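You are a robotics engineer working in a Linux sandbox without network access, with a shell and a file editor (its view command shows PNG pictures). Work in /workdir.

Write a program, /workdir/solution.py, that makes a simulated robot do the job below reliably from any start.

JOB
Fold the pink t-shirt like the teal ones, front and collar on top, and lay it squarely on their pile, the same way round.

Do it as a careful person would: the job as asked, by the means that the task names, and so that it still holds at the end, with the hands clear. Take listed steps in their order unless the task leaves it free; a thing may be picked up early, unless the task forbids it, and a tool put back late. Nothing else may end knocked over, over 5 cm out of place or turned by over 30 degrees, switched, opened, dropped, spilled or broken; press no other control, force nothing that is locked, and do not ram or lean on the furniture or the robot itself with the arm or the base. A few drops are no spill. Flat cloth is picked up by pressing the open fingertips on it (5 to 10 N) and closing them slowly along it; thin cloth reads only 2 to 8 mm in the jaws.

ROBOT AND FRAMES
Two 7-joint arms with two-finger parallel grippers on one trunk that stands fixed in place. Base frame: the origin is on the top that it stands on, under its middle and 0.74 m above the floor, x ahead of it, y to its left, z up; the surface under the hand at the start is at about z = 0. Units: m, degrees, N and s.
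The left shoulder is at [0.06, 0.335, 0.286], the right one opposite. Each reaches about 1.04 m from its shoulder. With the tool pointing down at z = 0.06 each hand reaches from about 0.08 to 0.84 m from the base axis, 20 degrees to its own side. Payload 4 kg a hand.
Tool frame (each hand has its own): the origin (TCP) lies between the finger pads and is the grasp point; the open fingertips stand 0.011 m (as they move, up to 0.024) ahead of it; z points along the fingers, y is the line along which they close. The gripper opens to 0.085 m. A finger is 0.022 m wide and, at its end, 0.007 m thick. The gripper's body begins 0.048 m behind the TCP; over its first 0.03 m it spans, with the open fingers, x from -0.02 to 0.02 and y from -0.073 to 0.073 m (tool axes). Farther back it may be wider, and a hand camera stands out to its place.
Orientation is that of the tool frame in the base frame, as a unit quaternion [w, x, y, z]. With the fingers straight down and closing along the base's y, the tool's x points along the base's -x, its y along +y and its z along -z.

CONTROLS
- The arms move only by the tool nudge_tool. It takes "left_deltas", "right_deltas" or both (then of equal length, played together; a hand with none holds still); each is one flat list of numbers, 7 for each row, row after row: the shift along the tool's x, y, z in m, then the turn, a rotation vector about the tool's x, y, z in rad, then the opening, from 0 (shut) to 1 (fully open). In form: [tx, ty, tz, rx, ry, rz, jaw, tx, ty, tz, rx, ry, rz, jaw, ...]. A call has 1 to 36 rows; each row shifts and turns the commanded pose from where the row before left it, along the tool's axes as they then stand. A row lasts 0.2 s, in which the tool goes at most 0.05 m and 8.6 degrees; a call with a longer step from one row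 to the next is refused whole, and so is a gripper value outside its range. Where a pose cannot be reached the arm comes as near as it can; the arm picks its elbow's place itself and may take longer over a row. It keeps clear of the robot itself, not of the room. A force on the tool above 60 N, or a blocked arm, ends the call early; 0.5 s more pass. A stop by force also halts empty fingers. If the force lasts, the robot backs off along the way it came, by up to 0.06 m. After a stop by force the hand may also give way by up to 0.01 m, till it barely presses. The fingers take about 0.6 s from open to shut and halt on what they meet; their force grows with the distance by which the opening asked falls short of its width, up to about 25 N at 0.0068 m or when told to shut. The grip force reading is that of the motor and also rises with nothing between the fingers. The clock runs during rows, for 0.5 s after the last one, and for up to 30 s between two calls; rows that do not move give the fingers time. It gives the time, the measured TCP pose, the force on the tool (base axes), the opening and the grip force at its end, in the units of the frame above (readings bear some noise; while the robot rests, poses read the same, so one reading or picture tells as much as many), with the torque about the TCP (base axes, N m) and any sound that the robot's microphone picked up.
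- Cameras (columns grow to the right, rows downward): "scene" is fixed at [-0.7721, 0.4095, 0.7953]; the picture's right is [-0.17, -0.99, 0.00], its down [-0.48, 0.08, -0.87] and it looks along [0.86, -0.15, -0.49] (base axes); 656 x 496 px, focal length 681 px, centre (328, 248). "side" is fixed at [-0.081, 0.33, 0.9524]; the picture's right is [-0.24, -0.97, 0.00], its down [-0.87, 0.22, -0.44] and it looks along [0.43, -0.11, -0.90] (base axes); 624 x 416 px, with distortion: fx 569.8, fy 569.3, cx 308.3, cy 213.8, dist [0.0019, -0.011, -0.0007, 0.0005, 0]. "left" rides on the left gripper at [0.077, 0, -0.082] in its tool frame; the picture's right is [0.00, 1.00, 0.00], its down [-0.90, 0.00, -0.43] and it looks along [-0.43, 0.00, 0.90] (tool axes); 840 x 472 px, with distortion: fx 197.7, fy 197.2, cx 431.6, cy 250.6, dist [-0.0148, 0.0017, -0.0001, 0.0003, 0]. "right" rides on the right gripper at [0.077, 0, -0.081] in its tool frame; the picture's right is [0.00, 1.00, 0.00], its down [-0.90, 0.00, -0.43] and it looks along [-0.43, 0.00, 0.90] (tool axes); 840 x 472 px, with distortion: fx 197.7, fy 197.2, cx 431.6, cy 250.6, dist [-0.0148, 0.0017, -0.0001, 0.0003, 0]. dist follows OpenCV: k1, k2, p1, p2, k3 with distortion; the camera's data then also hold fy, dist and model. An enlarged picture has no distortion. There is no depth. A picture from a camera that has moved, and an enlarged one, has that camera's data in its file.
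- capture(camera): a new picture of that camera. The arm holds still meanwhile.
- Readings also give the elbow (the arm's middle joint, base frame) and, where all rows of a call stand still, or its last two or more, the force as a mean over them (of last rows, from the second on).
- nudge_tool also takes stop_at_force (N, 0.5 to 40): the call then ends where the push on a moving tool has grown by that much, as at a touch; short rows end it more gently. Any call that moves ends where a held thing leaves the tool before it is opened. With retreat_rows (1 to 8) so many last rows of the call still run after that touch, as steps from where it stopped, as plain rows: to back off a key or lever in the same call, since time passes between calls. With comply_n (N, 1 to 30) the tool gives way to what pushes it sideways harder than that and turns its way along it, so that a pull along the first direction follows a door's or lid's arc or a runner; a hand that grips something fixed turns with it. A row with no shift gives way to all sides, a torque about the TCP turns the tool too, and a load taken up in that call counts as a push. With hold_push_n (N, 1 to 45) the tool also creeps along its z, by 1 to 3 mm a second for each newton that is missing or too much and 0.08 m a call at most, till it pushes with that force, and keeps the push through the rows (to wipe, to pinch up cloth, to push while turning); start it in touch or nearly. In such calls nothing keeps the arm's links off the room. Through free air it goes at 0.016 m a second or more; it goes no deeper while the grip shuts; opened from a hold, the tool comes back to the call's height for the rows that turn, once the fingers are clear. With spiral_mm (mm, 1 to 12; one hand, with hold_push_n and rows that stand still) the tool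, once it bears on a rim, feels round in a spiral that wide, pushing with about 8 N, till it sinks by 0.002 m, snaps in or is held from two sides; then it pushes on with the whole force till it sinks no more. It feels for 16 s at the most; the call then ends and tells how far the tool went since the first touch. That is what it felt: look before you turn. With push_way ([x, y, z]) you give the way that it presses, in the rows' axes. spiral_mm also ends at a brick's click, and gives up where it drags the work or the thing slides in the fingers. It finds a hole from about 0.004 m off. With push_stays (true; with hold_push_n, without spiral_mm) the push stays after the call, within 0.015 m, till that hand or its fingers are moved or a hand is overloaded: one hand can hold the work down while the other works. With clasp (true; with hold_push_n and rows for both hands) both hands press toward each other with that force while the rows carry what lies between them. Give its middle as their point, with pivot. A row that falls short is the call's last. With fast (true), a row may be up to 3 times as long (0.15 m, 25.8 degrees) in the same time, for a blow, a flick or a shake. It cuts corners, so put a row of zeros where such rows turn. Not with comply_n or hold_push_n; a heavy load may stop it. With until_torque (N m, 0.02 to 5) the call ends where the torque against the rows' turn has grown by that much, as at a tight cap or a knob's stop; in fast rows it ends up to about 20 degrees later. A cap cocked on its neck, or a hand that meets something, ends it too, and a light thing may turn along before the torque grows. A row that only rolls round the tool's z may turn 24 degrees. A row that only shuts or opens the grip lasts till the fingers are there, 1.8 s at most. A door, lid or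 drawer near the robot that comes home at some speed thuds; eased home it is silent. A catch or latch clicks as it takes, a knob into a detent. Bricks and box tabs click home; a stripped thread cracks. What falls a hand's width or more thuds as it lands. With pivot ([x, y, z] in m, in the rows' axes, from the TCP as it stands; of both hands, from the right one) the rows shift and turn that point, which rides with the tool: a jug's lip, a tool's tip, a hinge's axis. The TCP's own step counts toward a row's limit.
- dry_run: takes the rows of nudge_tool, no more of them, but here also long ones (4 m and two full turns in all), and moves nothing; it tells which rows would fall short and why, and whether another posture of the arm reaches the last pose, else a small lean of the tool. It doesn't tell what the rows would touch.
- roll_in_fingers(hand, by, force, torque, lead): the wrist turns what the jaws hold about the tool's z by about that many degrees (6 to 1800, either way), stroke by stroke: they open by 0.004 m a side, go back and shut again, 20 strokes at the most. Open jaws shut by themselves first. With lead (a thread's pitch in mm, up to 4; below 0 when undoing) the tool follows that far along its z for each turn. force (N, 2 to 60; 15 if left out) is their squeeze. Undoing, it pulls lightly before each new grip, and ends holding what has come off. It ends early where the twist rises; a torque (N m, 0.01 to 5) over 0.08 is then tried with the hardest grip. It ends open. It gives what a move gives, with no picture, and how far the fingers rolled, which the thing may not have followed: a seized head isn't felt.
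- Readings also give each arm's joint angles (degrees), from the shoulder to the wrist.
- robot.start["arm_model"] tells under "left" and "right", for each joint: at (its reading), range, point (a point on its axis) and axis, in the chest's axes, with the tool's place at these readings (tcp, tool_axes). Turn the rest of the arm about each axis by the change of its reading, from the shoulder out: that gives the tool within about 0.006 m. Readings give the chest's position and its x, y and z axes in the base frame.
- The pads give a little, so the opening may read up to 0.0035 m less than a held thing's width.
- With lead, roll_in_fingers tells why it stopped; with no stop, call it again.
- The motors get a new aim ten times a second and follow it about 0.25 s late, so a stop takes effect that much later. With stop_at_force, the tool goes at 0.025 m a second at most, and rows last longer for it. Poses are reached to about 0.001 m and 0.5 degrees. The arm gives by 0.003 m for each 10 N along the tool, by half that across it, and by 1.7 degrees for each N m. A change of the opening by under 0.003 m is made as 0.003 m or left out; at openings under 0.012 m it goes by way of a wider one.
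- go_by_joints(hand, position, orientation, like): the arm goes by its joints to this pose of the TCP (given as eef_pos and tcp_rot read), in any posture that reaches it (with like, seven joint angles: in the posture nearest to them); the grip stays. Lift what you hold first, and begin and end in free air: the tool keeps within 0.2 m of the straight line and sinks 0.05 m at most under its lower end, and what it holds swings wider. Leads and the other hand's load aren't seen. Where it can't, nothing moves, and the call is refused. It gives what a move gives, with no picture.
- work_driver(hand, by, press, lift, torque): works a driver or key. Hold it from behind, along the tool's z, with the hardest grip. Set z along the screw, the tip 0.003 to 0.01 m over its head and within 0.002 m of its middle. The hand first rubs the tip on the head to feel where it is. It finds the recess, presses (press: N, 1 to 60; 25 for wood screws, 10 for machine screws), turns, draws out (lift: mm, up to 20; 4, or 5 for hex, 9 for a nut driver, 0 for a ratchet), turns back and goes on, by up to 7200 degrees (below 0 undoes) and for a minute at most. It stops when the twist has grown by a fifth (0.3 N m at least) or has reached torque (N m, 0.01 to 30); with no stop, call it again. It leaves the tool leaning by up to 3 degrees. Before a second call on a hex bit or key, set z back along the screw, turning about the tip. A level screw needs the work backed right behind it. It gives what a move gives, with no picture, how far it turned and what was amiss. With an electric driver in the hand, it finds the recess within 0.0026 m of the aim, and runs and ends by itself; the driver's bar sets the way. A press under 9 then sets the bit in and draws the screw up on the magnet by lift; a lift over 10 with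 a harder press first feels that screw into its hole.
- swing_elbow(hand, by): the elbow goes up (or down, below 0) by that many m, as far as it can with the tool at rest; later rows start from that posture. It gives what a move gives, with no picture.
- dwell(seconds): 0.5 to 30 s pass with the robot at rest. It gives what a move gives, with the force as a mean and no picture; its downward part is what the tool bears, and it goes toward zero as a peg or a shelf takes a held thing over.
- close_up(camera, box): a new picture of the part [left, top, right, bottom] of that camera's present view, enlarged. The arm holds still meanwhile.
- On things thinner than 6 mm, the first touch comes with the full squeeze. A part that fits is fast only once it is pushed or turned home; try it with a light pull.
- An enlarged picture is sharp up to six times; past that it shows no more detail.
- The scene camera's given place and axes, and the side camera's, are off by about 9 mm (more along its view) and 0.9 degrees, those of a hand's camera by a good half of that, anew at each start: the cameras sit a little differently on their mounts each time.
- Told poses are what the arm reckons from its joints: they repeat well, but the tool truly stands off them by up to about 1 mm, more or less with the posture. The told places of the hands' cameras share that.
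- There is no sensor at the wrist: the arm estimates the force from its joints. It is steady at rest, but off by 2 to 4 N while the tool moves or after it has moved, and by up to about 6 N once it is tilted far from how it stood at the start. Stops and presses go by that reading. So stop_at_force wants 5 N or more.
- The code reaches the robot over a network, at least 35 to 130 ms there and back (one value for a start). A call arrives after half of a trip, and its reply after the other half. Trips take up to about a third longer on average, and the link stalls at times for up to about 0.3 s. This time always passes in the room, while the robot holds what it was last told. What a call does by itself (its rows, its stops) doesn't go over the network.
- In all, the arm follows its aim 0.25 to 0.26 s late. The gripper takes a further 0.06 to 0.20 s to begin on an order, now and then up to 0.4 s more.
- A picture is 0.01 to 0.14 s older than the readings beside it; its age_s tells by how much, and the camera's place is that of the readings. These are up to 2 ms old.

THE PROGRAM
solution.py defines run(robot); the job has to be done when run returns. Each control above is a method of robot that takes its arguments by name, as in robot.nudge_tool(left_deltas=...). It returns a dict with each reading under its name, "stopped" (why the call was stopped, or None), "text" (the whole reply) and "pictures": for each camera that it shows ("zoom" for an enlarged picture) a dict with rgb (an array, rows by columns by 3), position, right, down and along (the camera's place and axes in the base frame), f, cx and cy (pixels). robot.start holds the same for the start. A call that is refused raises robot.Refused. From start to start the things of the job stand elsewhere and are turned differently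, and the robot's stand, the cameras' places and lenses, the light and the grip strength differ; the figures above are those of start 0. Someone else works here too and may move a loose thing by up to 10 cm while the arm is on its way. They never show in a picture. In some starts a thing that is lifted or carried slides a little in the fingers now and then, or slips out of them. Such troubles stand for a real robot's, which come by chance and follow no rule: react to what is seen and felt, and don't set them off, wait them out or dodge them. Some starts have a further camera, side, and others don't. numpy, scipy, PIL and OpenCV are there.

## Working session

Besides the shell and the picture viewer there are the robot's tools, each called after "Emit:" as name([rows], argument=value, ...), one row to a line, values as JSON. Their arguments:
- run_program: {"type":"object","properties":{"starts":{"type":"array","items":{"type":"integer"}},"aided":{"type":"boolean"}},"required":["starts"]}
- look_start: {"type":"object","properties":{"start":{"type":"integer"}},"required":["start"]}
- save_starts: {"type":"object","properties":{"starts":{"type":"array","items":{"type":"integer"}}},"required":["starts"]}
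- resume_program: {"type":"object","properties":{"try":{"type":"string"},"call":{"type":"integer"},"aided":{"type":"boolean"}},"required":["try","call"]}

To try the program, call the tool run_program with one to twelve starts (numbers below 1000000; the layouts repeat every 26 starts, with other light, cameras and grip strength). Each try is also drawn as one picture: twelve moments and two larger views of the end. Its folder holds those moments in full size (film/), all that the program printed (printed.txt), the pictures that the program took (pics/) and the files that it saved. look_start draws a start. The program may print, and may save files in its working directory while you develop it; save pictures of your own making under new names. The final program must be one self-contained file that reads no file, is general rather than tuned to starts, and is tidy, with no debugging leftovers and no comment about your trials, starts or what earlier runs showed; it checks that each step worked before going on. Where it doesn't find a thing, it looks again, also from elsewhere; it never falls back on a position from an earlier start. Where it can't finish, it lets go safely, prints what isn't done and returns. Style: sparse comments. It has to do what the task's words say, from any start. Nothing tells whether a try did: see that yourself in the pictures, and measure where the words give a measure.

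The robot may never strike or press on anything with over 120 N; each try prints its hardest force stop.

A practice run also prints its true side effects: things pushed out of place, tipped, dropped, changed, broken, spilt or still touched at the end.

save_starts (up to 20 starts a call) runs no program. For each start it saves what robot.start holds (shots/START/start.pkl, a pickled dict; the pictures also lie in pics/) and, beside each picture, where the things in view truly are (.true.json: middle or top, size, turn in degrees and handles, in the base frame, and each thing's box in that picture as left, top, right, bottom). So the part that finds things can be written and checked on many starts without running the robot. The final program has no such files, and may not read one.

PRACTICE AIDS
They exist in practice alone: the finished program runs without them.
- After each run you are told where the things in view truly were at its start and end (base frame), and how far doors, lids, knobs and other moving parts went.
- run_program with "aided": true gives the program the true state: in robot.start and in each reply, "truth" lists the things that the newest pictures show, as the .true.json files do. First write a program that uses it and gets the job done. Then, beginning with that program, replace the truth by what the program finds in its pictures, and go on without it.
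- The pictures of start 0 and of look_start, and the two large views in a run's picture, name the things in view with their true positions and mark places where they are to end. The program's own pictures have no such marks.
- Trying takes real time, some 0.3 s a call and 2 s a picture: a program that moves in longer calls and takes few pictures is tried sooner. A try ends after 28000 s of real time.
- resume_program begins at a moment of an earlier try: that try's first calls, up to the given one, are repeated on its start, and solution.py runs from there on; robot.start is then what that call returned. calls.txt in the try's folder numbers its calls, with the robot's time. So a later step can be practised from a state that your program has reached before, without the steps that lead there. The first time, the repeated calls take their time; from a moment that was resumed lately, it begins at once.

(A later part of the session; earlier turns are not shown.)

```bash
cd /workdir; cat src/c_sight.py
```

```text
# ---------------------------------------------------------------- cameras

def disc(radius):
    return cv2.getStructuringElement(cv2.MORPH_ELLIPSE, (2 * radius + 1,) * 2)


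def opened(mask, radius):
    return cv2.morphologyEx(np.uint8(mask), cv2.MORPH_OPEN, disc(radius)) > 0


def closed(mask, radius):
    return cv2.morphologyEx(np.uint8(mask), cv2.MORPH_CLOSE, disc(radius)) > 0


def blur(image, sigma):
    return cv2.GaussianBlur(np.float32(image), (0, 0), sigma)


def largest(mask):
    labels, count = ndimage.label(mask)
    return labels == 1 + np.bincount(labels.ravel())[1:].argmax() if count else mask


class View:
    """A hand camera's picture as brightness and two colour ratios, each against the table top's."""

    def __init__(self, picture, hand, balls=()):
        self.hand, self.rgb = hand, np.asarray(picture['rgb'])
        self.told = np.array(picture['position']), np.array([picture[k] for k in ('right', 'down', 'along')]).T
        self.eye, self.axes = self.told
        self.k = np.array([[picture['f'], 0, picture['cx']], [0, picture.get('fy', picture['f']), picture['cy']], [0, 0, 1]])
        self.lens = np.array(picture.get('dist', np.zeros(5)), float)
        self.clear = np.ones(self.rgb.shape[:2], np.uint8)
        self.clear[max(0, int(self.k[1, 2] + 0.15 * self.k[1, 1])):] = 0
        for *centre, radius in balls:
            sight = np.subtract(centre, self.eye)
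            if sight @ self.axes[:, 2] > 0.06:
                rim = along(np.arange(12) * np.pi / 6) @ np.linalg.svd(sight[None])[2][1:] * radius + centre
                cv2.fillConvexPoly(self.clear, np.int32(np.clip(self.pixels(rim), -2000, 3000)).T.copy(), 0)
        r, g, b = np.moveaxis(np.log(blur(self.rgb, 0.6) + 4), -1, 0)
        grey = (np.abs(r - g) < 0.22) & (np.abs(b - g) < 0.28) & (self.clear > 0) & (self.rgb.max(-1) < 250)
        self.tone = np.dstack([(r + g + b) / 3, r - g, b - g])
        if grey.sum() > 500:
            self.tone -= np.median(self.tone[grey & (g >= np.percentile(g[grey], 65))], 0)

    def correct(self, error):
        self.eye, self.axes = self.told[0] + self.told[1] @ error[:3], self.told[1] @ turned(error[3:])

    def rays(self, pixels):
        flat = cv2.undistortPoints(np.asarray(pixels, float).reshape(-1, 1, 2), self.k, self.lens)[:, 0]
        return unit(np.c_[flat, np.ones(len(flat))])

    def pixels(self, points):
        ray = (points - self.eye) @ self.axes
        x, y = (ray[..., k] / np.maximum(ray[..., 2], 1e-3) for k in (0, 1))
        k1, k2, p1, p2, _ = self.lens
        rr = x * x + y * y
        gain = np.where(rr < 7, 1 + k1 * rr + k2 * rr * rr, 9)
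        x, y = x * gain + 2 * p1 * x * y + p2 * (rr + 2 * x * x), y * gain + p1 * (rr + 2 * y * y) + 2 * p2 * x * y
        return np.float32(self.k[0, 0] * x + self.k[0, 2]), np.float32(self.k[1, 1] * y + self.k[1, 2])

    def above(self, xy, z):
        """Brightness, redness and blueness at these places on a level plane, and which of them are in sight."""
        u, v = self.pixels(np.dstack([xy, np.zeros(xy.shape[:2]) + z]))
        tone = cv2.remap(self.tone, u, v, cv2.INTER_LINEAR, borderMode=cv2.BORDER_REPLICATE)
        return (*np.moveaxis(tone, -1, 0), cv2.remap(self.clear, u, v, cv2.INTER_NEAREST) > 0)


class Grid:
    """A square map; columns run along x, rows along y."""

    def __init__(self, centre, reach, step):
        self.step, self.corner = step, np.asarray(centre, float)[:2] - reach
        ticks = np.arange(int(2 * reach / step) + 1) * step
        self.xy = self.corner + np.dstack(np.meshgrid(ticks, ticks))

    def read(self, image, xy):
        cell = (np.asarray(xy) - self.corner) / self.step
        return ndimage.map_coordinates(np.float32(image), [cell[..., 1].ravel(), cell[..., 0].ravel()], order=1,
                                       mode='nearest').reshape(cell.shape[:-1])

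    def pick(self, image, xy):
        cell = np.clip((xy - self.corner) / self.step + 0.5, 0, len(image) - 1).astype(int)
        return image[cell[..., 1], cell[..., 0]]

    def depth(self, mask):
        """How far each cell lies inside the mask; below 0 outside."""
        inside, outside = (cv2.distanceTransform(np.uint8(m), cv2.DIST_L2, 5) for m in (mask, ~mask))
        return np.clip(np.where(mask, inside - 0.5, 0.5 - outside) * self.step, -2, 2)

    def draw(self, polygon):
        return cv2.fillPoly(np.zeros(self.xy.shape[:2], np.uint8), [np.int32((polygon - self.corner) / self.step * 16)], 1, shift=4) > 0


def is_pink(light, red, blue):
    return (red > 0.25) & (blue > 0.14 * red) & (blue < 0.6 * red + 0.05) & (light > -2.2)


def is_teal(light, red, blue):
    return (red < -0.3) & (np.abs(blue) < 0.25)


def is_print(light, red, blue):
    return (red > 0.3) & (blue > -0.4 * red) & (blue < 0.05 * red) & (light > -2)


def is_cherry(light, red, blue):
    return (red > 0.8) & (blue > 0)


def is_top(light, red, blue):
    return (np.abs(red) < 0.08) & (np.abs(blue) < 0.08) & (light > -1.1)


def shared_features(views):
    """For each two of the views, the rays to the spots that both show."""
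    sift, found, pairs = cv2.SIFT_create(2000, contrastThreshold=0.008), [], []
    for view in views:
        grey = np.uint8(np.sqrt(cv2.cvtColor(view.rgb, cv2.COLOR_RGB2GRAY) / 255) * 255)
        keys, marks = sift.detectAndCompute(grey, view.clear)
        if len(keys) > 10:
            found.append((view, view.rays([k.pt for k in keys]), marks))
    for (a, ra, ma), (b, rb, mb) in itertools.combinations(found, 2):
        if dist(a.told[0], b.told[0]) > 0.05:
            matches = cv2.BFMatcher().knnMatch(ma, mb, k=2)
            i, j = np.array([(m.queryIdx, m.trainIdx) for m, n in matches if m.distance < 0.8 * n.distance], int).reshape(-1, 2).T
            pairs.append((a, b, ra[i], rb[j]))
    return pairs


def mount_errors(pairs):
    """How each camera sits off its told place: rays to one spot have to meet."""
    def misses(x):
        out = []
        for a, b, ra, rb in pairs:
            for view in (a, b):
                view.correct(x.reshape(2, 6)[HANDS.index(view.hand)])
            base, ra, rb = unit(b.eye - a.eye), ra @ a.axes.T, rb @ b.axes.T
            na, nb = np.cross(base, ra), np.cross(base, rb)
            out.append((na * rb).sum(1) / np.sqrt((na * na).sum(1) + (nb * nb).sum(1) + 1e-9))
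        return out

    x, spread = np.zeros(12), np.tile([0.003] * 3 + [0.005] * 3, 2)
    for limit, noise in ((0.035, 0.008), (0.012, 0.004), (0.005, 0.003)):
        pairs = [(a, b, ra[abs(m) < limit], rb[abs(m) < limit]) for (a, b, ra, rb), m in zip(pairs, misses(x))]
        x = optimize.least_squares(lambda x: np.concatenate([np.arcsinh(m / noise) for m in misses(x)] + [x / spread]), x, x_scale=spread).x
    return dict(zip(HANDS, x.reshape(2, 6)))


# ---------------------------------------------------------------- the table and the pile

def place(points, pose):
    """From a garment's own axes (across, toward its collar) to the table."""
    pose, points = np.asarray(pose), np.asarray(points)
    ahead = along(pose[..., None, 2])
    flat = points.reshape(-1, 2)
    return (pose[..., None, :2] - flat[:, :1] * perp(ahead) + flat[:, 1:] * ahead).reshape(pose.shape[:-1] + points.shape)


def local(points, pose):
    ahead, offset = along(pose[2]), np.asarray(points)[..., :2] - pose[:2]
    return np.stack([offset @ -perp(ahead), offset @ ahead], -1)


def votes(views, grid, z, test):
    """In what share of the views each cell passes the test, and in how many it is seen."""
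    yes = seen = 0
    for view in views:
        *tone, clear = view.above(grid.xy, z)
        yes, seen = yes + (test(*tone) & clear), seen + clear
    return yes / np.maximum(seen, 1), seen


def find_table(views):
    """The four edges of the top as (outward normal, offset), and those of them that have a wall behind."""
    grid = Grid((0.2, 0), 1.0, 0.004)

    def bare(light, red, blue):
        crack = light < cv2.morphologyEx(light, cv2.MORPH_CLOSE, disc(3)) - 0.22
        cloth = cv2.dilate(np.uint8(is_pink(light, red, blue) | is_teal(light, red, blue)), disc(4)) > 0
        return is_top(light, red, blue) & ~crack | cloth

    share, seen = votes(views, grid, 0, bare)
    on, off = share > 0.6, (share <= 0.6) & (seen > 0)
    solid = opened(on, 4)
    rim = grid.xy[off & (cv2.dilate(np.uint8(solid), disc(1)) > 0)]
    seed = np.array([0.15, 0])

    def support(angle):
        normal = along(angle)
        points = rim[grid.read(solid, rim - 0.02 * normal) > 0.5]
        counts = np.histogram(points @ normal - seed @ normal, np.arange(0.1, 1.1, grid.step))[0]
        return np.convolve(counts, [1, 1, 1], 'same') * grid.step

    angle = max(np.radians(np.arange(0, 90, 0.5)), key=lambda a: sum(support(a + k * np.pi / 2).max() for k in range(4)))
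    floor = votes(views, grid, 0, lambda light, red, blue: blue < -0.3)[0] > 0.5
    edges = []
    for k in range(4):
        normal, lengths = along(angle + k * np.pi / 2), support(angle + k * np.pi / 2)
        first = np.argmax(lengths >= min(0.2, lengths.max()))
        edges.append((normal, seed @ normal + 0.1 + grid.step * (first + lengths[first:first + 4].argmax())))
    beyond = [grid.xy @ normal - offset for normal, offset in edges]
    walls = []
    for k, edge in enumerate(edges):
        band = (beyond[k] > 0.04) & (beyond[k] < 0.3) & (beyond[k - 1] < 0) & (beyond[(k + 1) % 4] < 0) & (seen > 0)
        if band.sum() < 200 or floor[band].mean() < 0.1 and on[band].mean() < 0.5:
            walls.append(edge)
    return edges, walls


def mirrored(half):
    half = np.array(half, float)
    return np.vstack([half, half[-2:0:-1] * [-1, 1]])


def outline(polygon, spacing):
    """Evenly spaced points round a polygon that runs anticlockwise, their outward normals and their sides' numbers."""
    points, normals, sides = [], [], []
    for k, (a, b) in enumerate(zip(polygon, np.roll(polygon, -1, 0))):
        count = max(1, round(dist(a, b) / spacing))
        points += [a + (b - a) * (i + 0.5) / count for i in range(count)]
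        normals += [-perp(unit(b - a))] * count
        sides += [min(k, len(polygon) - 1 - k)] * count
    return np.array(points), np.array(normals), np.array(sides)


# Patterns, from the middle of the bottom edge round the right side to the neck.
FOLDED = mirrored([[0, -0.11], [0.082, -0.106], [0.09, -0.01], [0.09, 0.086], [0.062, 0.096], [0.05, 0.107], [0.025, 0.097], [0, 0.095]])
SHIRT = mirrored([[0, -0.212], [0.158, -0.212], [0.158, 0.032], [0.195, 0.021], [0.24, 0.095], [0.125, 0.172], [0.06, 0.198],
                  [0.047, 0.212], [0.025, 0.202], [0, 0.2]])
HEM, SEAM, UNDERARM, CUFF, SLEEVE, SHOULDER, COLLAR = range(7)
PRINT = np.array([-0.003, -0.017])  # the middle of the cupcake's dark part
CHERRY = np.array([-0.003, 0.063])
NECKLINE = outline(mirrored([[0, 0.1455], [0.013, 0.147], [0.025, 0.151], [0.04, 0.164], [0.052, 0.183], [0.057, 0.198], [0, 0.2]]), 0.004)[0]
NECKLINE = NECKLINE[NECKLINE[:, 1] < 0.195]
FOLD = 0.09  # from the shirt's middle to each side fold
PILE_TOP = 0.042


def find_pile(views, edges):
    """The pose of the top teal shirt, by how much its outline misses the pattern, and how much worse another way round fits."""
    grid = Grid((0.25, 0), 0.8, 0.002)
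    (top, seen), (foot, _) = (votes(views, grid, z, is_teal) for z in (PILE_TOP - 0.006, 0.012))
    mask = largest(opened((top > 0.9) & (foot > 0.9) & (margin(edges, grid.xy) > -0.03), 2))
    if mask.sum() * grid.step ** 2 < 0.015:
        return None, 1.0, 0.0
    depth, points = grid.depth(ndimage.binary_fill_holes(mask)), outline(FOLDED, 0.006)[0]
    known = grid.depth((seen > 0) & ~opened(votes(views, grid, PILE_TOP, is_pink)[0] > 0, 2)) > 0.008
    centre, _, turn = cv2.minAreaRect(np.float32(grid.xy[mask]))

    def misses(x):
        spots = place(points, x[:3])
        return np.r_[np.where(grid.read(known, spots) > 0.5, grid.read(depth, spots) - x[3], 0.002), 3 * x[3]]

    fits = [optimize.least_squares(misses, [*centre, np.radians(turn + 90 * k), 0], loss='soft_l1', f_scale=0.004, x_scale=[1, 1, 10, 1])
            for k in range(4)]
    best, second = sorted(fits, key=lambda fit: fit.cost)[:2]
    return best.x[:3], np.sqrt(np.mean(best.fun ** 2)) + over(abs(best.x[3]), 0.004), second.cost / best.cost


def margin(edges, xy):
    return np.min([offset - xy @ normal for normal, offset in edges], 0)


# ---------------------------------------------------------------- the shirt

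def shirt_mask(views, grid, z):
    """The cells that every view shows as shirt, and those of them that show its print."""
    hits, marks, seen = 0, 0, 0
    for view in views:
        light, red, blue, clear = view.above(grid.xy, z)
        pink, brown = opened(is_pink(light, red, blue), 1), opened(is_print(light, red, blue), 2)
        cream = opened((blur(red - blue, 1) > 0.08) & (red < 0.3) & (light > -0.9), 2) & (grid.depth(brown) > -0.06)
        round_cherry = pink & (grid.depth(largest(opened(is_cherry(light, red, blue), 2))) > -0.088)
        if round_cherry.any():
            cream |= grid.draw(cv2.convexHull(np.float32(grid.xy[round_cherry]))[:, 0])
        hits = hits + (ndimage.binary_fill_holes(closed(pink | brown | cream, 1)) & clear)
        marks, seen = marks + (brown & clear), seen + clear
    return (hits == seen) & (seen > 0), (marks == seen) & (seen > 0), seen


class Cloth:
    """The shirt from above: its outline and the stitching along it."""

    def __init__(self, views, centre, edges, floor=0.0, reach=0.36):
        self.views, self.floor, self.grid = views, floor, Grid(centre, reach, 0.002)
        grid = self.grid
        mask, marks, seen = shirt_mask(views, grid, floor + 0.004)
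        self.mask = largest(opened(mask & (margin(edges, grid.xy) > -0.06), 1))
        self.area = self.mask.sum() * grid.step ** 2
        self.found = self.area > 0.004
        if not self.found:
            return
        self.cells = grid.xy[self.mask]
        self.centre = self.cells.mean(0)
        self.print = grid.xy[marks & self.mask]
        self.footing = np.minimum(grid.depth(self.mask), margin(edges, grid.xy) - 0.004)
        contour = max(cv2.findContours(np.uint8(self.mask), cv2.RETR_EXTERNAL, cv2.CHAIN_APPROX_NONE)[0], key=len)[::-1, 0]
        path = ndimage.gaussian_filter1d(grid.corner + contour * grid.step, 1.5, axis=0, mode='wrap')
        length = np.r_[0, np.cumsum(dist(path[1:], path[:-1]))]
        self.rim = np.stack([np.interp(np.arange(0, length[-1], 0.004), length, path[:, k]) for k in (0, 1)], -1)
        self.normals = -perp(unit(np.roll(self.rim, -3, 0) - np.roll(self.rim, 3, 0)))
        self.hidden = grid.read(np.pad(seen[1:-1, 1:-1] == 0, 1, constant_values=True), self.rim + 0.006 * self.normals) > 0.2
        self.stitched = self.stitching()

    def stitching(self):
        """How clearly a dark line runs along the rim, a finger's width inside it."""
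        inward, aside = np.arange(0.003, 0.0235, 0.001), np.arange(-0.012, 0.0125, 0.002)
        xy = self.rim[:, None, None] - inward[:, None, None] * self.normals[:, None, None] + aside[:, None] * perp(self.normals)[:, None, None]
        total = count = 0
        for view in self.views:
            light, _, _, clear = view.above(xy.reshape(len(xy), -1, 2), self.floor + 0.004)
            profile = light.reshape(xy.shape[:-1]).mean(-1)
            dip = np.minimum(profile[:, :-8], profile[:, 8:]) - profile[:, 4:-4]
            total, count = total + dip.max(1) * clear.all(1), count + clear.all(1)
        return total / np.maximum(count, 1)

    def grip(self, target, jaws, width, firm=0.0):
        """The place nearest to the target at which both fingertips stand on the cloth; `firm` resists a shift along the jaws."""
        spots = self.cells[np.argsort(dist(self.cells, target))[:1500]]
        pads = place([[a, b * width / 2] for a in (-0.009, 0.009) for b in (-1, 1)], [0, 0, jaws])
        short = over(0.003, self.grid.read(self.footing, spots[:, None] + pads)).max(1)
        return spots[np.argmin(dist(spots, target) + 2.5 * short + firm * np.abs((spots - target) @ along(jaws)))]

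    def tips(self):
        """The corners that stand out of the outline, each with how much it looks like a free end of the shirt."""
        filled = self.grid.read(cv2.filter2D(np.float32(self.mask), -1, disc(20) / disc(20).sum()), self.rim)
        found = []
        for k in np.flatnonzero((filled == ndimage.minimum_filter1d(filled, 15, mode='wrap')) & (filled < 0.44) & ~self.hidden):
            inward = unit(self.cells[dist(self.cells, self.rim[k]) < 0.04].mean(0) - self.rim[k])
            stitched = np.mean(np.roll(self.stitched, 6 - k)[:13] > 0.025)
            found.append((self.rim[k] + 0.016 * inward, 0.15 * (0.44 - filled[k]) + 0.04 * min(stitched, 0.35)))
        return found


class Fit:
    """The shirt's pattern laid over the outline, with some shear and stretch; `seen` marks where the two agree."""
    points, normals, parts = outline(SHIRT, 0.012)
    weights = np.where((parts > SEAM) & (parts < SHOULDER), 0.4, 1.0) * np.where(parts >= COLLAR, 1.5, 1)

    def __init__(self, cloth, pose):
        self.cloth, self.x = cloth, np.r_[pose, 0, 0, 0]
        for reach in (0.025, 0.018, 0.012, 0.01):
            near, seen = self.match(reach)
            target, normal, points = cloth.rim[near[seen]], cloth.normals[near[seen]], self.points[seen]
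            weight = self.weights[seen, None] / 0.012
            prior = np.diag(1 / np.array([0.05, 0.05, 0.3, 0.1, 0.04, 0.03]))
            slopes = np.stack([((self.place(points, self.x + 1e-4 * e) - self.place(points)) * normal).sum(1) / 1e-4 for e in np.eye(6)], 1)
            misses = ((target - self.place(points)) * normal).sum(1, keepdims=True)
            step = np.linalg.lstsq(np.vstack([slopes * weight, prior]), np.r_[(misses * weight)[:, 0], 0, 0, 0, -prior[3:, 3:] @ self.x[3:]], rcond=None)
            self.x = self.x + step[0]
        self.near, self.seen = self.match(0.011)
        self.stitched = self.seen & (cloth.stitched[self.near] > 0.025)
        inside = cloth.grid.draw(self.place(SHIRT))
        self.stray = (cloth.mask & (cloth.grid.depth(inside) < -0.012)).sum() * cloth.grid.step ** 2
        self.cover = (cloth.mask & inside).sum() / max(inside.sum(), 1)
        worth = self.weights * np.where(self.parts == HEM, np.where(self.stitched, 1.6, 0.2), 1) \
            * np.where((self.parts == SEAM) & self.stitched, 0.3, 1)
        self.score = 0.012 * worth[self.seen].sum() - 18 * self.stray
        self.pose = self.x[:3]

    def place(self, points, x=None):
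        x = self.x if x is None else x
        return place(np.asarray(points) @ [[1 + x[4], x[3] / 2], [x[3] / 2, 1 + x[5]]], x[:3])

    def match(self, reach):
        spots = self.place(self.points)
        agree = place(self.normals, [0, 0, self.x[2]]) @ self.cloth.normals.T
        apart = dist(spots[:, None], self.cloth.rim) + (agree < 0.86) + self.cloth.hidden
        return apart.argmin(1), apart.min(1) < reach

    def share(self, flags, part, side=0, near=None, reach=0.05):
        """How much of a part of the pattern, on one side or near a point, is flagged."""
        chosen = (self.parts == part) & (self.points[:, 0] * side >= 0)
        if near is not None:
            chosen &= dist(self.points, near) < reach
        return flags[chosen].mean()

    @classmethod
    def best(cls, cloth):
        rim, normals, stitched = cloth.rim[::2], cloth.normals[::2], cloth.stitched[::2] > 0.025
        worth = cls.weights[:, None] * np.where(cls.parts[:, None] == HEM, np.where(stitched, 1.6, 0.2), 1)
        grid, peaks = Grid(cloth.centre, 0.2, 0.008), []
        bins = [grid.corner[k] + grid.step * (np.arange(len(grid.xy) + 1) - 0.5) for k in (1, 0)]
        for angle in np.radians(np.arange(0, 360, 4)):
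            i, j = np.nonzero(place(cls.normals, [0, 0, angle]) @ normals.T > 0.93)
            centres = rim[j] - place(cls.points, [0, 0, angle])[i]
            tally = blur(np.histogram2d(centres[:, 1], centres[:, 0], bins, weights=worth[i, j])[0], 1)
            peaks.append((tally.max(), np.r_[grid.xy.reshape(-1, 2)[tally.argmax()], angle]))
        peaks.sort(key=lambda peak: -peak[0])
        return max((cls(cloth, pose) for _, pose in peaks[:24]), key=lambda fit: fit.score)


class Front:
    """The shirt's chest, by the cherry of its print and the seam of its collar; `creased` is the area of dark lines on it."""

    def __init__(self, cloth):
        grid, poses, creased = Grid(cloth.centre, 0.26, 0.001), [], []
        inside = cloth.grid.read(cloth.footing, grid.xy)
        for view in cloth.views:
            light, red, blue, clear = view.above(grid.xy, cloth.floor + 0.008)
            cherry = largest(opened(is_cherry(light, red, blue) & (inside > 0) & clear, 2))
            if not 60 < cherry.sum() < 300:
                continue
            spot = grid.xy[cherry].mean(0)
            cream = grid.xy[(red < 0.25) & (inside > 0.002) & (dist(grid.xy, spot) < 0.055)]
            if len(cream) < 1200:
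                continue
            dark = cv2.morphologyEx(blur(light, 1), cv2.MORPH_BLACKHAT, disc(4))
            turn, shift = np.meshgrid(heading(spot - cream.mean(0)) + np.radians(np.arange(-12, 12.5, 0.5)), np.arange(-0.008, 0.009, 0.001))
            tries = np.dstack([spot + shift[..., None] * along(turn), turn]).reshape(-1, 3)
            seam = np.median(grid.read(dark, place(NECKLINE - CHERRY, tries)), 1)
            self.seam = seam.max()
            if seam.max() > 0.035:
                pose = np.r_[place(-CHERRY, np.r_[spot, tries[seam.argmax(), 2]]), tries[seam.argmax(), 2]]
                cells = local(grid.xy, pose)
                plain = (inside > 0.012) & (np.abs(cells[..., 0]) < 0.105) & (cells[..., 1] < 0.13) & (grid.depth(np.abs(red - 0.5) < 0.25) > 0.008)
                poses.append(np.r_[pose[:2], along(pose[2])])
                creased.append((plain & (blur(dark, 1.5) > 0.075)).sum() * grid.step ** 2)
        self.found = bool(poses)
        if self.found:
            mean = np.mean(poses, 0)
            self.pose, self.creased = np.r_[mean[:2], heading(mean[2:])], min(creased)


class Half:
    """The shirt folded across its middle. `pose` is the middle of the crease; from there, at each side fold, `ends` is
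    how far the cloth reaches and `shoulders` how far its top layer does."""

    def __init__(self, cloth, front):
        self.found = self.good = False
        if not front.found or local(cloth.cells, front.pose)[:, 1].min() < -0.08:
            return
        pose = front.pose
        for reach in (0.04, 0.015, 0.008):
            rim, normals = local(cloth.rim, pose), local(cloth.normals, [0, 0, pose[2]])
            crease = rim[(normals[:, 1] < -0.85) & (np.abs(np.abs(rim[:, 0]) - 0.095) < 0.05) & (np.abs(rim[:, 1]) < reach)]
            if min((crease[:, 0] > 0).sum(), (crease[:, 0] < 0).sum()) < 12:
                return
            slope, offset = np.polyfit(*crease.T, 1)
            pose = np.r_[place([0, offset], pose), pose[2] + slope]
        self.pose = np.r_[place([local(place([0, 0.1], front.pose), pose)[0], 0], pose), pose[2]]
        rim, cells = local(cloth.rim, self.pose), local(cloth.cells, self.pose)

        def top(u):
            return cells[np.abs(cells[:, 0] - u) < 0.008, 1].max(initial=0)

        self.ends = {side: top(side * FOLD) for side in (1, -1)}
        self.shoulders = {side: local(place([side * FOLD, 0.193], front.pose), self.pose)[1] for side in (1, -1)}
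        self.hem_shows = {side: max(self.ends[side] - 0.006, top(side * 0.135) + 0.008) > self.shoulders[side] for side in (1, -1)}
        self.length = max(local(place([0, 0.213], front.pose), self.pose)[1], *self.ends.values())
        self.widths = {side: (cells[:, 0] * side).max() for side in (1, -1)}
        waist = rim[rim[:, 1] < 0.025, 0]
        self.found, self.waist, self.skew = True, (waist.min(), waist.max()), wrap(front.pose[2] - pose[2])
        self.good = (abs(self.skew) < 0.09 and front.creased < 0.0003 and 0.142 < min(-waist.min(), waist.max()) and np.abs(waist).max() < 0.185
                     and 0.188 < np.mean(list(self.shoulders.values())) < 0.205 and self.length < 0.228)


def flaws(cloth, front, pile):
    """What is wrong with the folded shirt as it lies on the pile."""
    cells = local(cloth.cells, pile)
    low, high = cells.min(0), cells.max(0)
    rim = local(cloth.rim, pile)
    middle, size, found = (low + high) / 2, high - low, []
    bare = opened(votes(cloth.views, cloth.grid, PILE_TOP - 0.006, is_teal)[0] > 0.9, 1) & (cloth.grid.depth(cloth.mask) < -0.03)
    if max(np.abs(low - FOLDED.min(0)).max(), np.abs(high - FOLDED.max(0)).max()) > 0.022 or bare.sum() > 100:
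        found.append('its edges are off those of the pile')
    if np.abs(size - np.ptp(FOLDED, axis=0)).max() > 0.023:
        found.append('it is not the size of the others')
    sides = [rim[((rim[:, k] - middle[k]) * sign > 0) & (np.abs(rim[:, 1 - k] - middle[1 - k]) < 0.4 * size[1 - k]), k] * sign
             for k in (0, 1) for sign in (1, -1)]
    out = [end - np.median(side) if len(side) else 1 for side, end in zip(sides, (high[0], -low[0], high[1], -low[1]))]
    flaws.last = np.round([*low, *high, *out, cloth.area / size.prod()], 3)
    if max(np.subtract(out, [0, 0, 0.006, 0])) > 0.014 or cloth.area < 0.84 * size.prod():
        found.append('it is not square')
    if not front.found:
        return found + ['its front and collar are not on top']
    collar = local(place([0, 0.2], front.pose), pile)
    flaws.last = np.r_[flaws.last, np.round([collar[0] - middle[0], high[1] - collar[1], wrap(front.pose[2] - pile[2])], 3)]
    if abs(collar[0] - middle[0]) > 0.02 or high[1] - collar[1] > 0.03 or abs(wrap(front.pose[2] - pile[2])) > 0.15:
        found.append('its collar is not in the middle of the collar end')
    return found + ['it is not smooth'] * int(front.creased > 0.0003)
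```

```bash
cd /workdir; cat tmp/fin.py tmp/lib.py tmp/tale.py tmp/c2.py; grep -E "STOP|SHORT" runs/015_start*/log.txt | cut -c1-500; python3 tmp/fin.py 015 104 107 110 112 116 117 119 124 125 129
```

```text
# fin.py RUN starts : half state and final state, big
exec(open('/workdir/tmp/lib.py').read())
ims=[]
for s in sys.argv[2:]:
    fs=sorted(glob.glob(f'/workdir/runs/{sys.argv[1]}_start{s}/k*_pile.pkl'))
    if not fs: continue
    d=load(fs[-1]); l=np.dstack(np.meshgrid(np.linspace(-0.16,0.16,400),np.linspace(0.16,-0.16,400))); xy=place(l,d['pile'])
    v=min(d['V'],key=lambda v:dist(v.eye[:2],d['pile'][:2])); u,w=v.pixels(np.dstack([xy,xy[...,0]*0+0.06])); im=cv2.remap(v.rgb[...,::-1].copy(),u,w,1)
    cv2.polylines(im,[np.int32((FOLDED*[1,-1]+0.16)*1250)],True,(0,255,255)); ims.append(label(im,s))
sheet(ims,4)
import pickle,time,glob,json,sys,os
exec(''.join(open(f).read() for f in sorted(glob.glob('/workdir/src/[a-d]_*.py'))))
def pic(f):
    p=json.load(open(f[:-3]+'json')); p['rgb']=cv2.imread(f)[...,::-1].copy(); return p
FIX=np.vstack([POST]+[[[0.06,y,z,0.052] for z in np.arange(0.03,0.35,0.04)] for y in (0.335,-0.335)])
def looks(run,s):
    out=[]
    for f in sorted(glob.glob(f'/workdir/runs/{run}_start{s}/v*_left.jpg')):
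        tag=f.split('_')[-2]
        if tag[0]!='L' and tag!='first': continue
        n=int(os.path.basename(f)[1:3]); g=glob.glob(f'/workdir/runs/{run}_start{s}/v{n+1:02d}_*_right.jpg')[0]
        a,b=pic(f),pic(g); out.append((tag.lstrip('L'),[View(a,'left',FIX),View(b,'right',FIX)],b))
    return out
def show(im):  # map -> picture with x up, y to the left
    return np.ascontiguousarray(np.swapaxes(im,0,1)[::-1,::-1])
def colour(v,g,z=0.003):
    u,w=v.pixels(np.dstack([g.xy,g.xy[...,0]*0+z])); return cv2.remap(v.rgb[...,::-1],u,w,cv2.INTER_LINEAR)
def sheet(ims,cols,f='/workdir/tmp/m.jpg'):
    ims=list(ims)+[ims[0]*0]*(-len(ims)%cols); cv2.imwrite(f,np.vstack([np.hstack(ims[i:i+cols]) for i in range(0,len(ims),cols)]))
def load(f):
    d=pickle.load(open(f,'rb')); V=[]
    for v in d['views']:
        rgb=cv2.imdecode(v['jpg'],1)[...,::-1].copy(); k=v['k']; A=v['told'][1]
        x=View(dict(rgb=rgb,position=v['told'][0],right=A[:,0],down=A[:,1],along=A[:,2],f=k[0,0],fy=k[1,1],cx=k[0,2],cy=k[1,2],dist=v['lens']),v['hand'])
        x.clear=np.unpackbits(v['clear'])[:x.clear.size].reshape(x.clear.shape); x.correct(v['error']); V.append(x)
    d['V']=V; d['tag']=os.path.basename(f)[:-4]; return d
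def label(im,text):
    for k,l in enumerate(text.split('|')): cv2.putText(im,l,(2,12+13*k),0,.42,(0,0,0),3); cv2.putText(im,l,(2,12+13*k),0,.42,(0,255,255))
    return im
# tale.py DIRPATTERN step starts...   one row for each start
exec(open('/workdir/tmp/lib.py').read())
rows=[]; step=float(sys.argv[2]); skip=os.environ.get('SKIP','first|pilelook'); import re
for s in sys.argv[3:]:
    ims=[]
    for f in sorted(glob.glob(sys.argv[1]+f'start{s}/k*.pkl')):
        if re.search(skip,os.path.basename(f)): continue
        d=load(f); z=0.055 if 'pile' in d['tag'] else 0.004
        c=Cloth(d['V'],d['spot'],d['edges'],z-0.004); g=Grid(c.centre if c.found else d['spot'],0.29,step)
        v=max(d['V'],key=lambda v:v.above(c.grid.xy,z)[3][c.mask].mean() if c.found else 0)
        ims.append(label(show(colour(v,g,z)),f"{s} {d['tag']}"))
    rows.append(ims)
n=max(map(len,rows)); sheet(sum([r+[rows[0][0]*0]*(n-len(r)) for r in rows],[]),n)
exec(open('/workdir/tmp/lib.py').read())
R=lambda x:{k:round(float(v),3) for k,v in x.items()}
run=sys.argv[1]; S=sys.argv[2:]
for s in S:
  for f in sorted(glob.glob(f'/workdir/runs/{run}_start{s}/k*_half.pkl')):
    d=load(f); t=time.time(); c=Cloth(d['V'],d['spot'],d['edges']); fr=Front(c); h=Half(c,fr)
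    print(s,d['tag'],fr.found,round(fr.__dict__.get('seam',-1),3),round(fr.__dict__.get('creased',-1)*1e6),h.found,h.good,*([R(h.ends),R(h.shoulders),list(map(int,h.hem_shows.values())),round(h.length,3),np.round(h.waist,3),round(h.skew,3),R(h.widths)] if h.found else []),round(time.time()-t,1))
for s in S:
  for f in sorted(glob.glob(f'/workdir/runs/{run}_start{s}/k*_pile.pkl')):
    d=load(f); c=Cloth(d['V'],d['spot'],d['edges'],PILE_TOP+0.012); fr=Front(c); w=flaws(c,fr,d['pile'])
    print(s,d['tag'],fr.found,round(fr.__dict__.get('seam',-1),3),round(fr.__dict__.get('creased',-1)*1e6),flaws.last.tolist(),w)
for s in S:
  for f in sorted(glob.glob(f'/workdir/runs/{run}_start{s}/k*_pilelook.pkl'))+sorted(glob.glob(f'/workdir/runs/{run}_start{s}/k02_first.pkl')):
    d=load(f); p,m,l=find_pile(d['V'],d['edges']); print(s,d['tag'],p.round(3),round(m,4),round(l,2),end=' | ')
  print()
runs/015_start104/log.txt:[244|1891] SHORT t: 244.5
runs/015_start104/log.txt:[247|1894] STOP t: 246.6
runs/015_start112/log.txt:[120|995] SHORT t: 120.0
runs/015_start112/log.txt:[122|999] SHORT t: 122.3
runs/015_start112/log.txt:[123|1000] SHORT t: 123.1
runs/015_start112/log.txt:[126|1003] SHORT t: 125.5
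runs/015_start112/log.txt:[127|1005] STOP t: 127.0
runs/015_start112/log.txt:[128|1007] SHORT t: 127.8
runs/015_start112/log.txt:[134|1020] STOP t: 134.1
runs/015_start112/log.txt:[201|1693] STOP t: 200.7
runs/015_start122/log.txt:[197|1831] STOP t: 196.7
runs/015_start122/log.txt:[576|3760] STOP t: 575.5
runs/015_start124/log.txt:[58|514] STOP t: 58.5
runs/015_start124/log.txt:[156|1458] STOP t: 156.3
runs/015_start126/log.txt:[383|2610] STOP t: 383.1
runs/015_start126/log.txt:[429|2936] STOP t: 428.6
```

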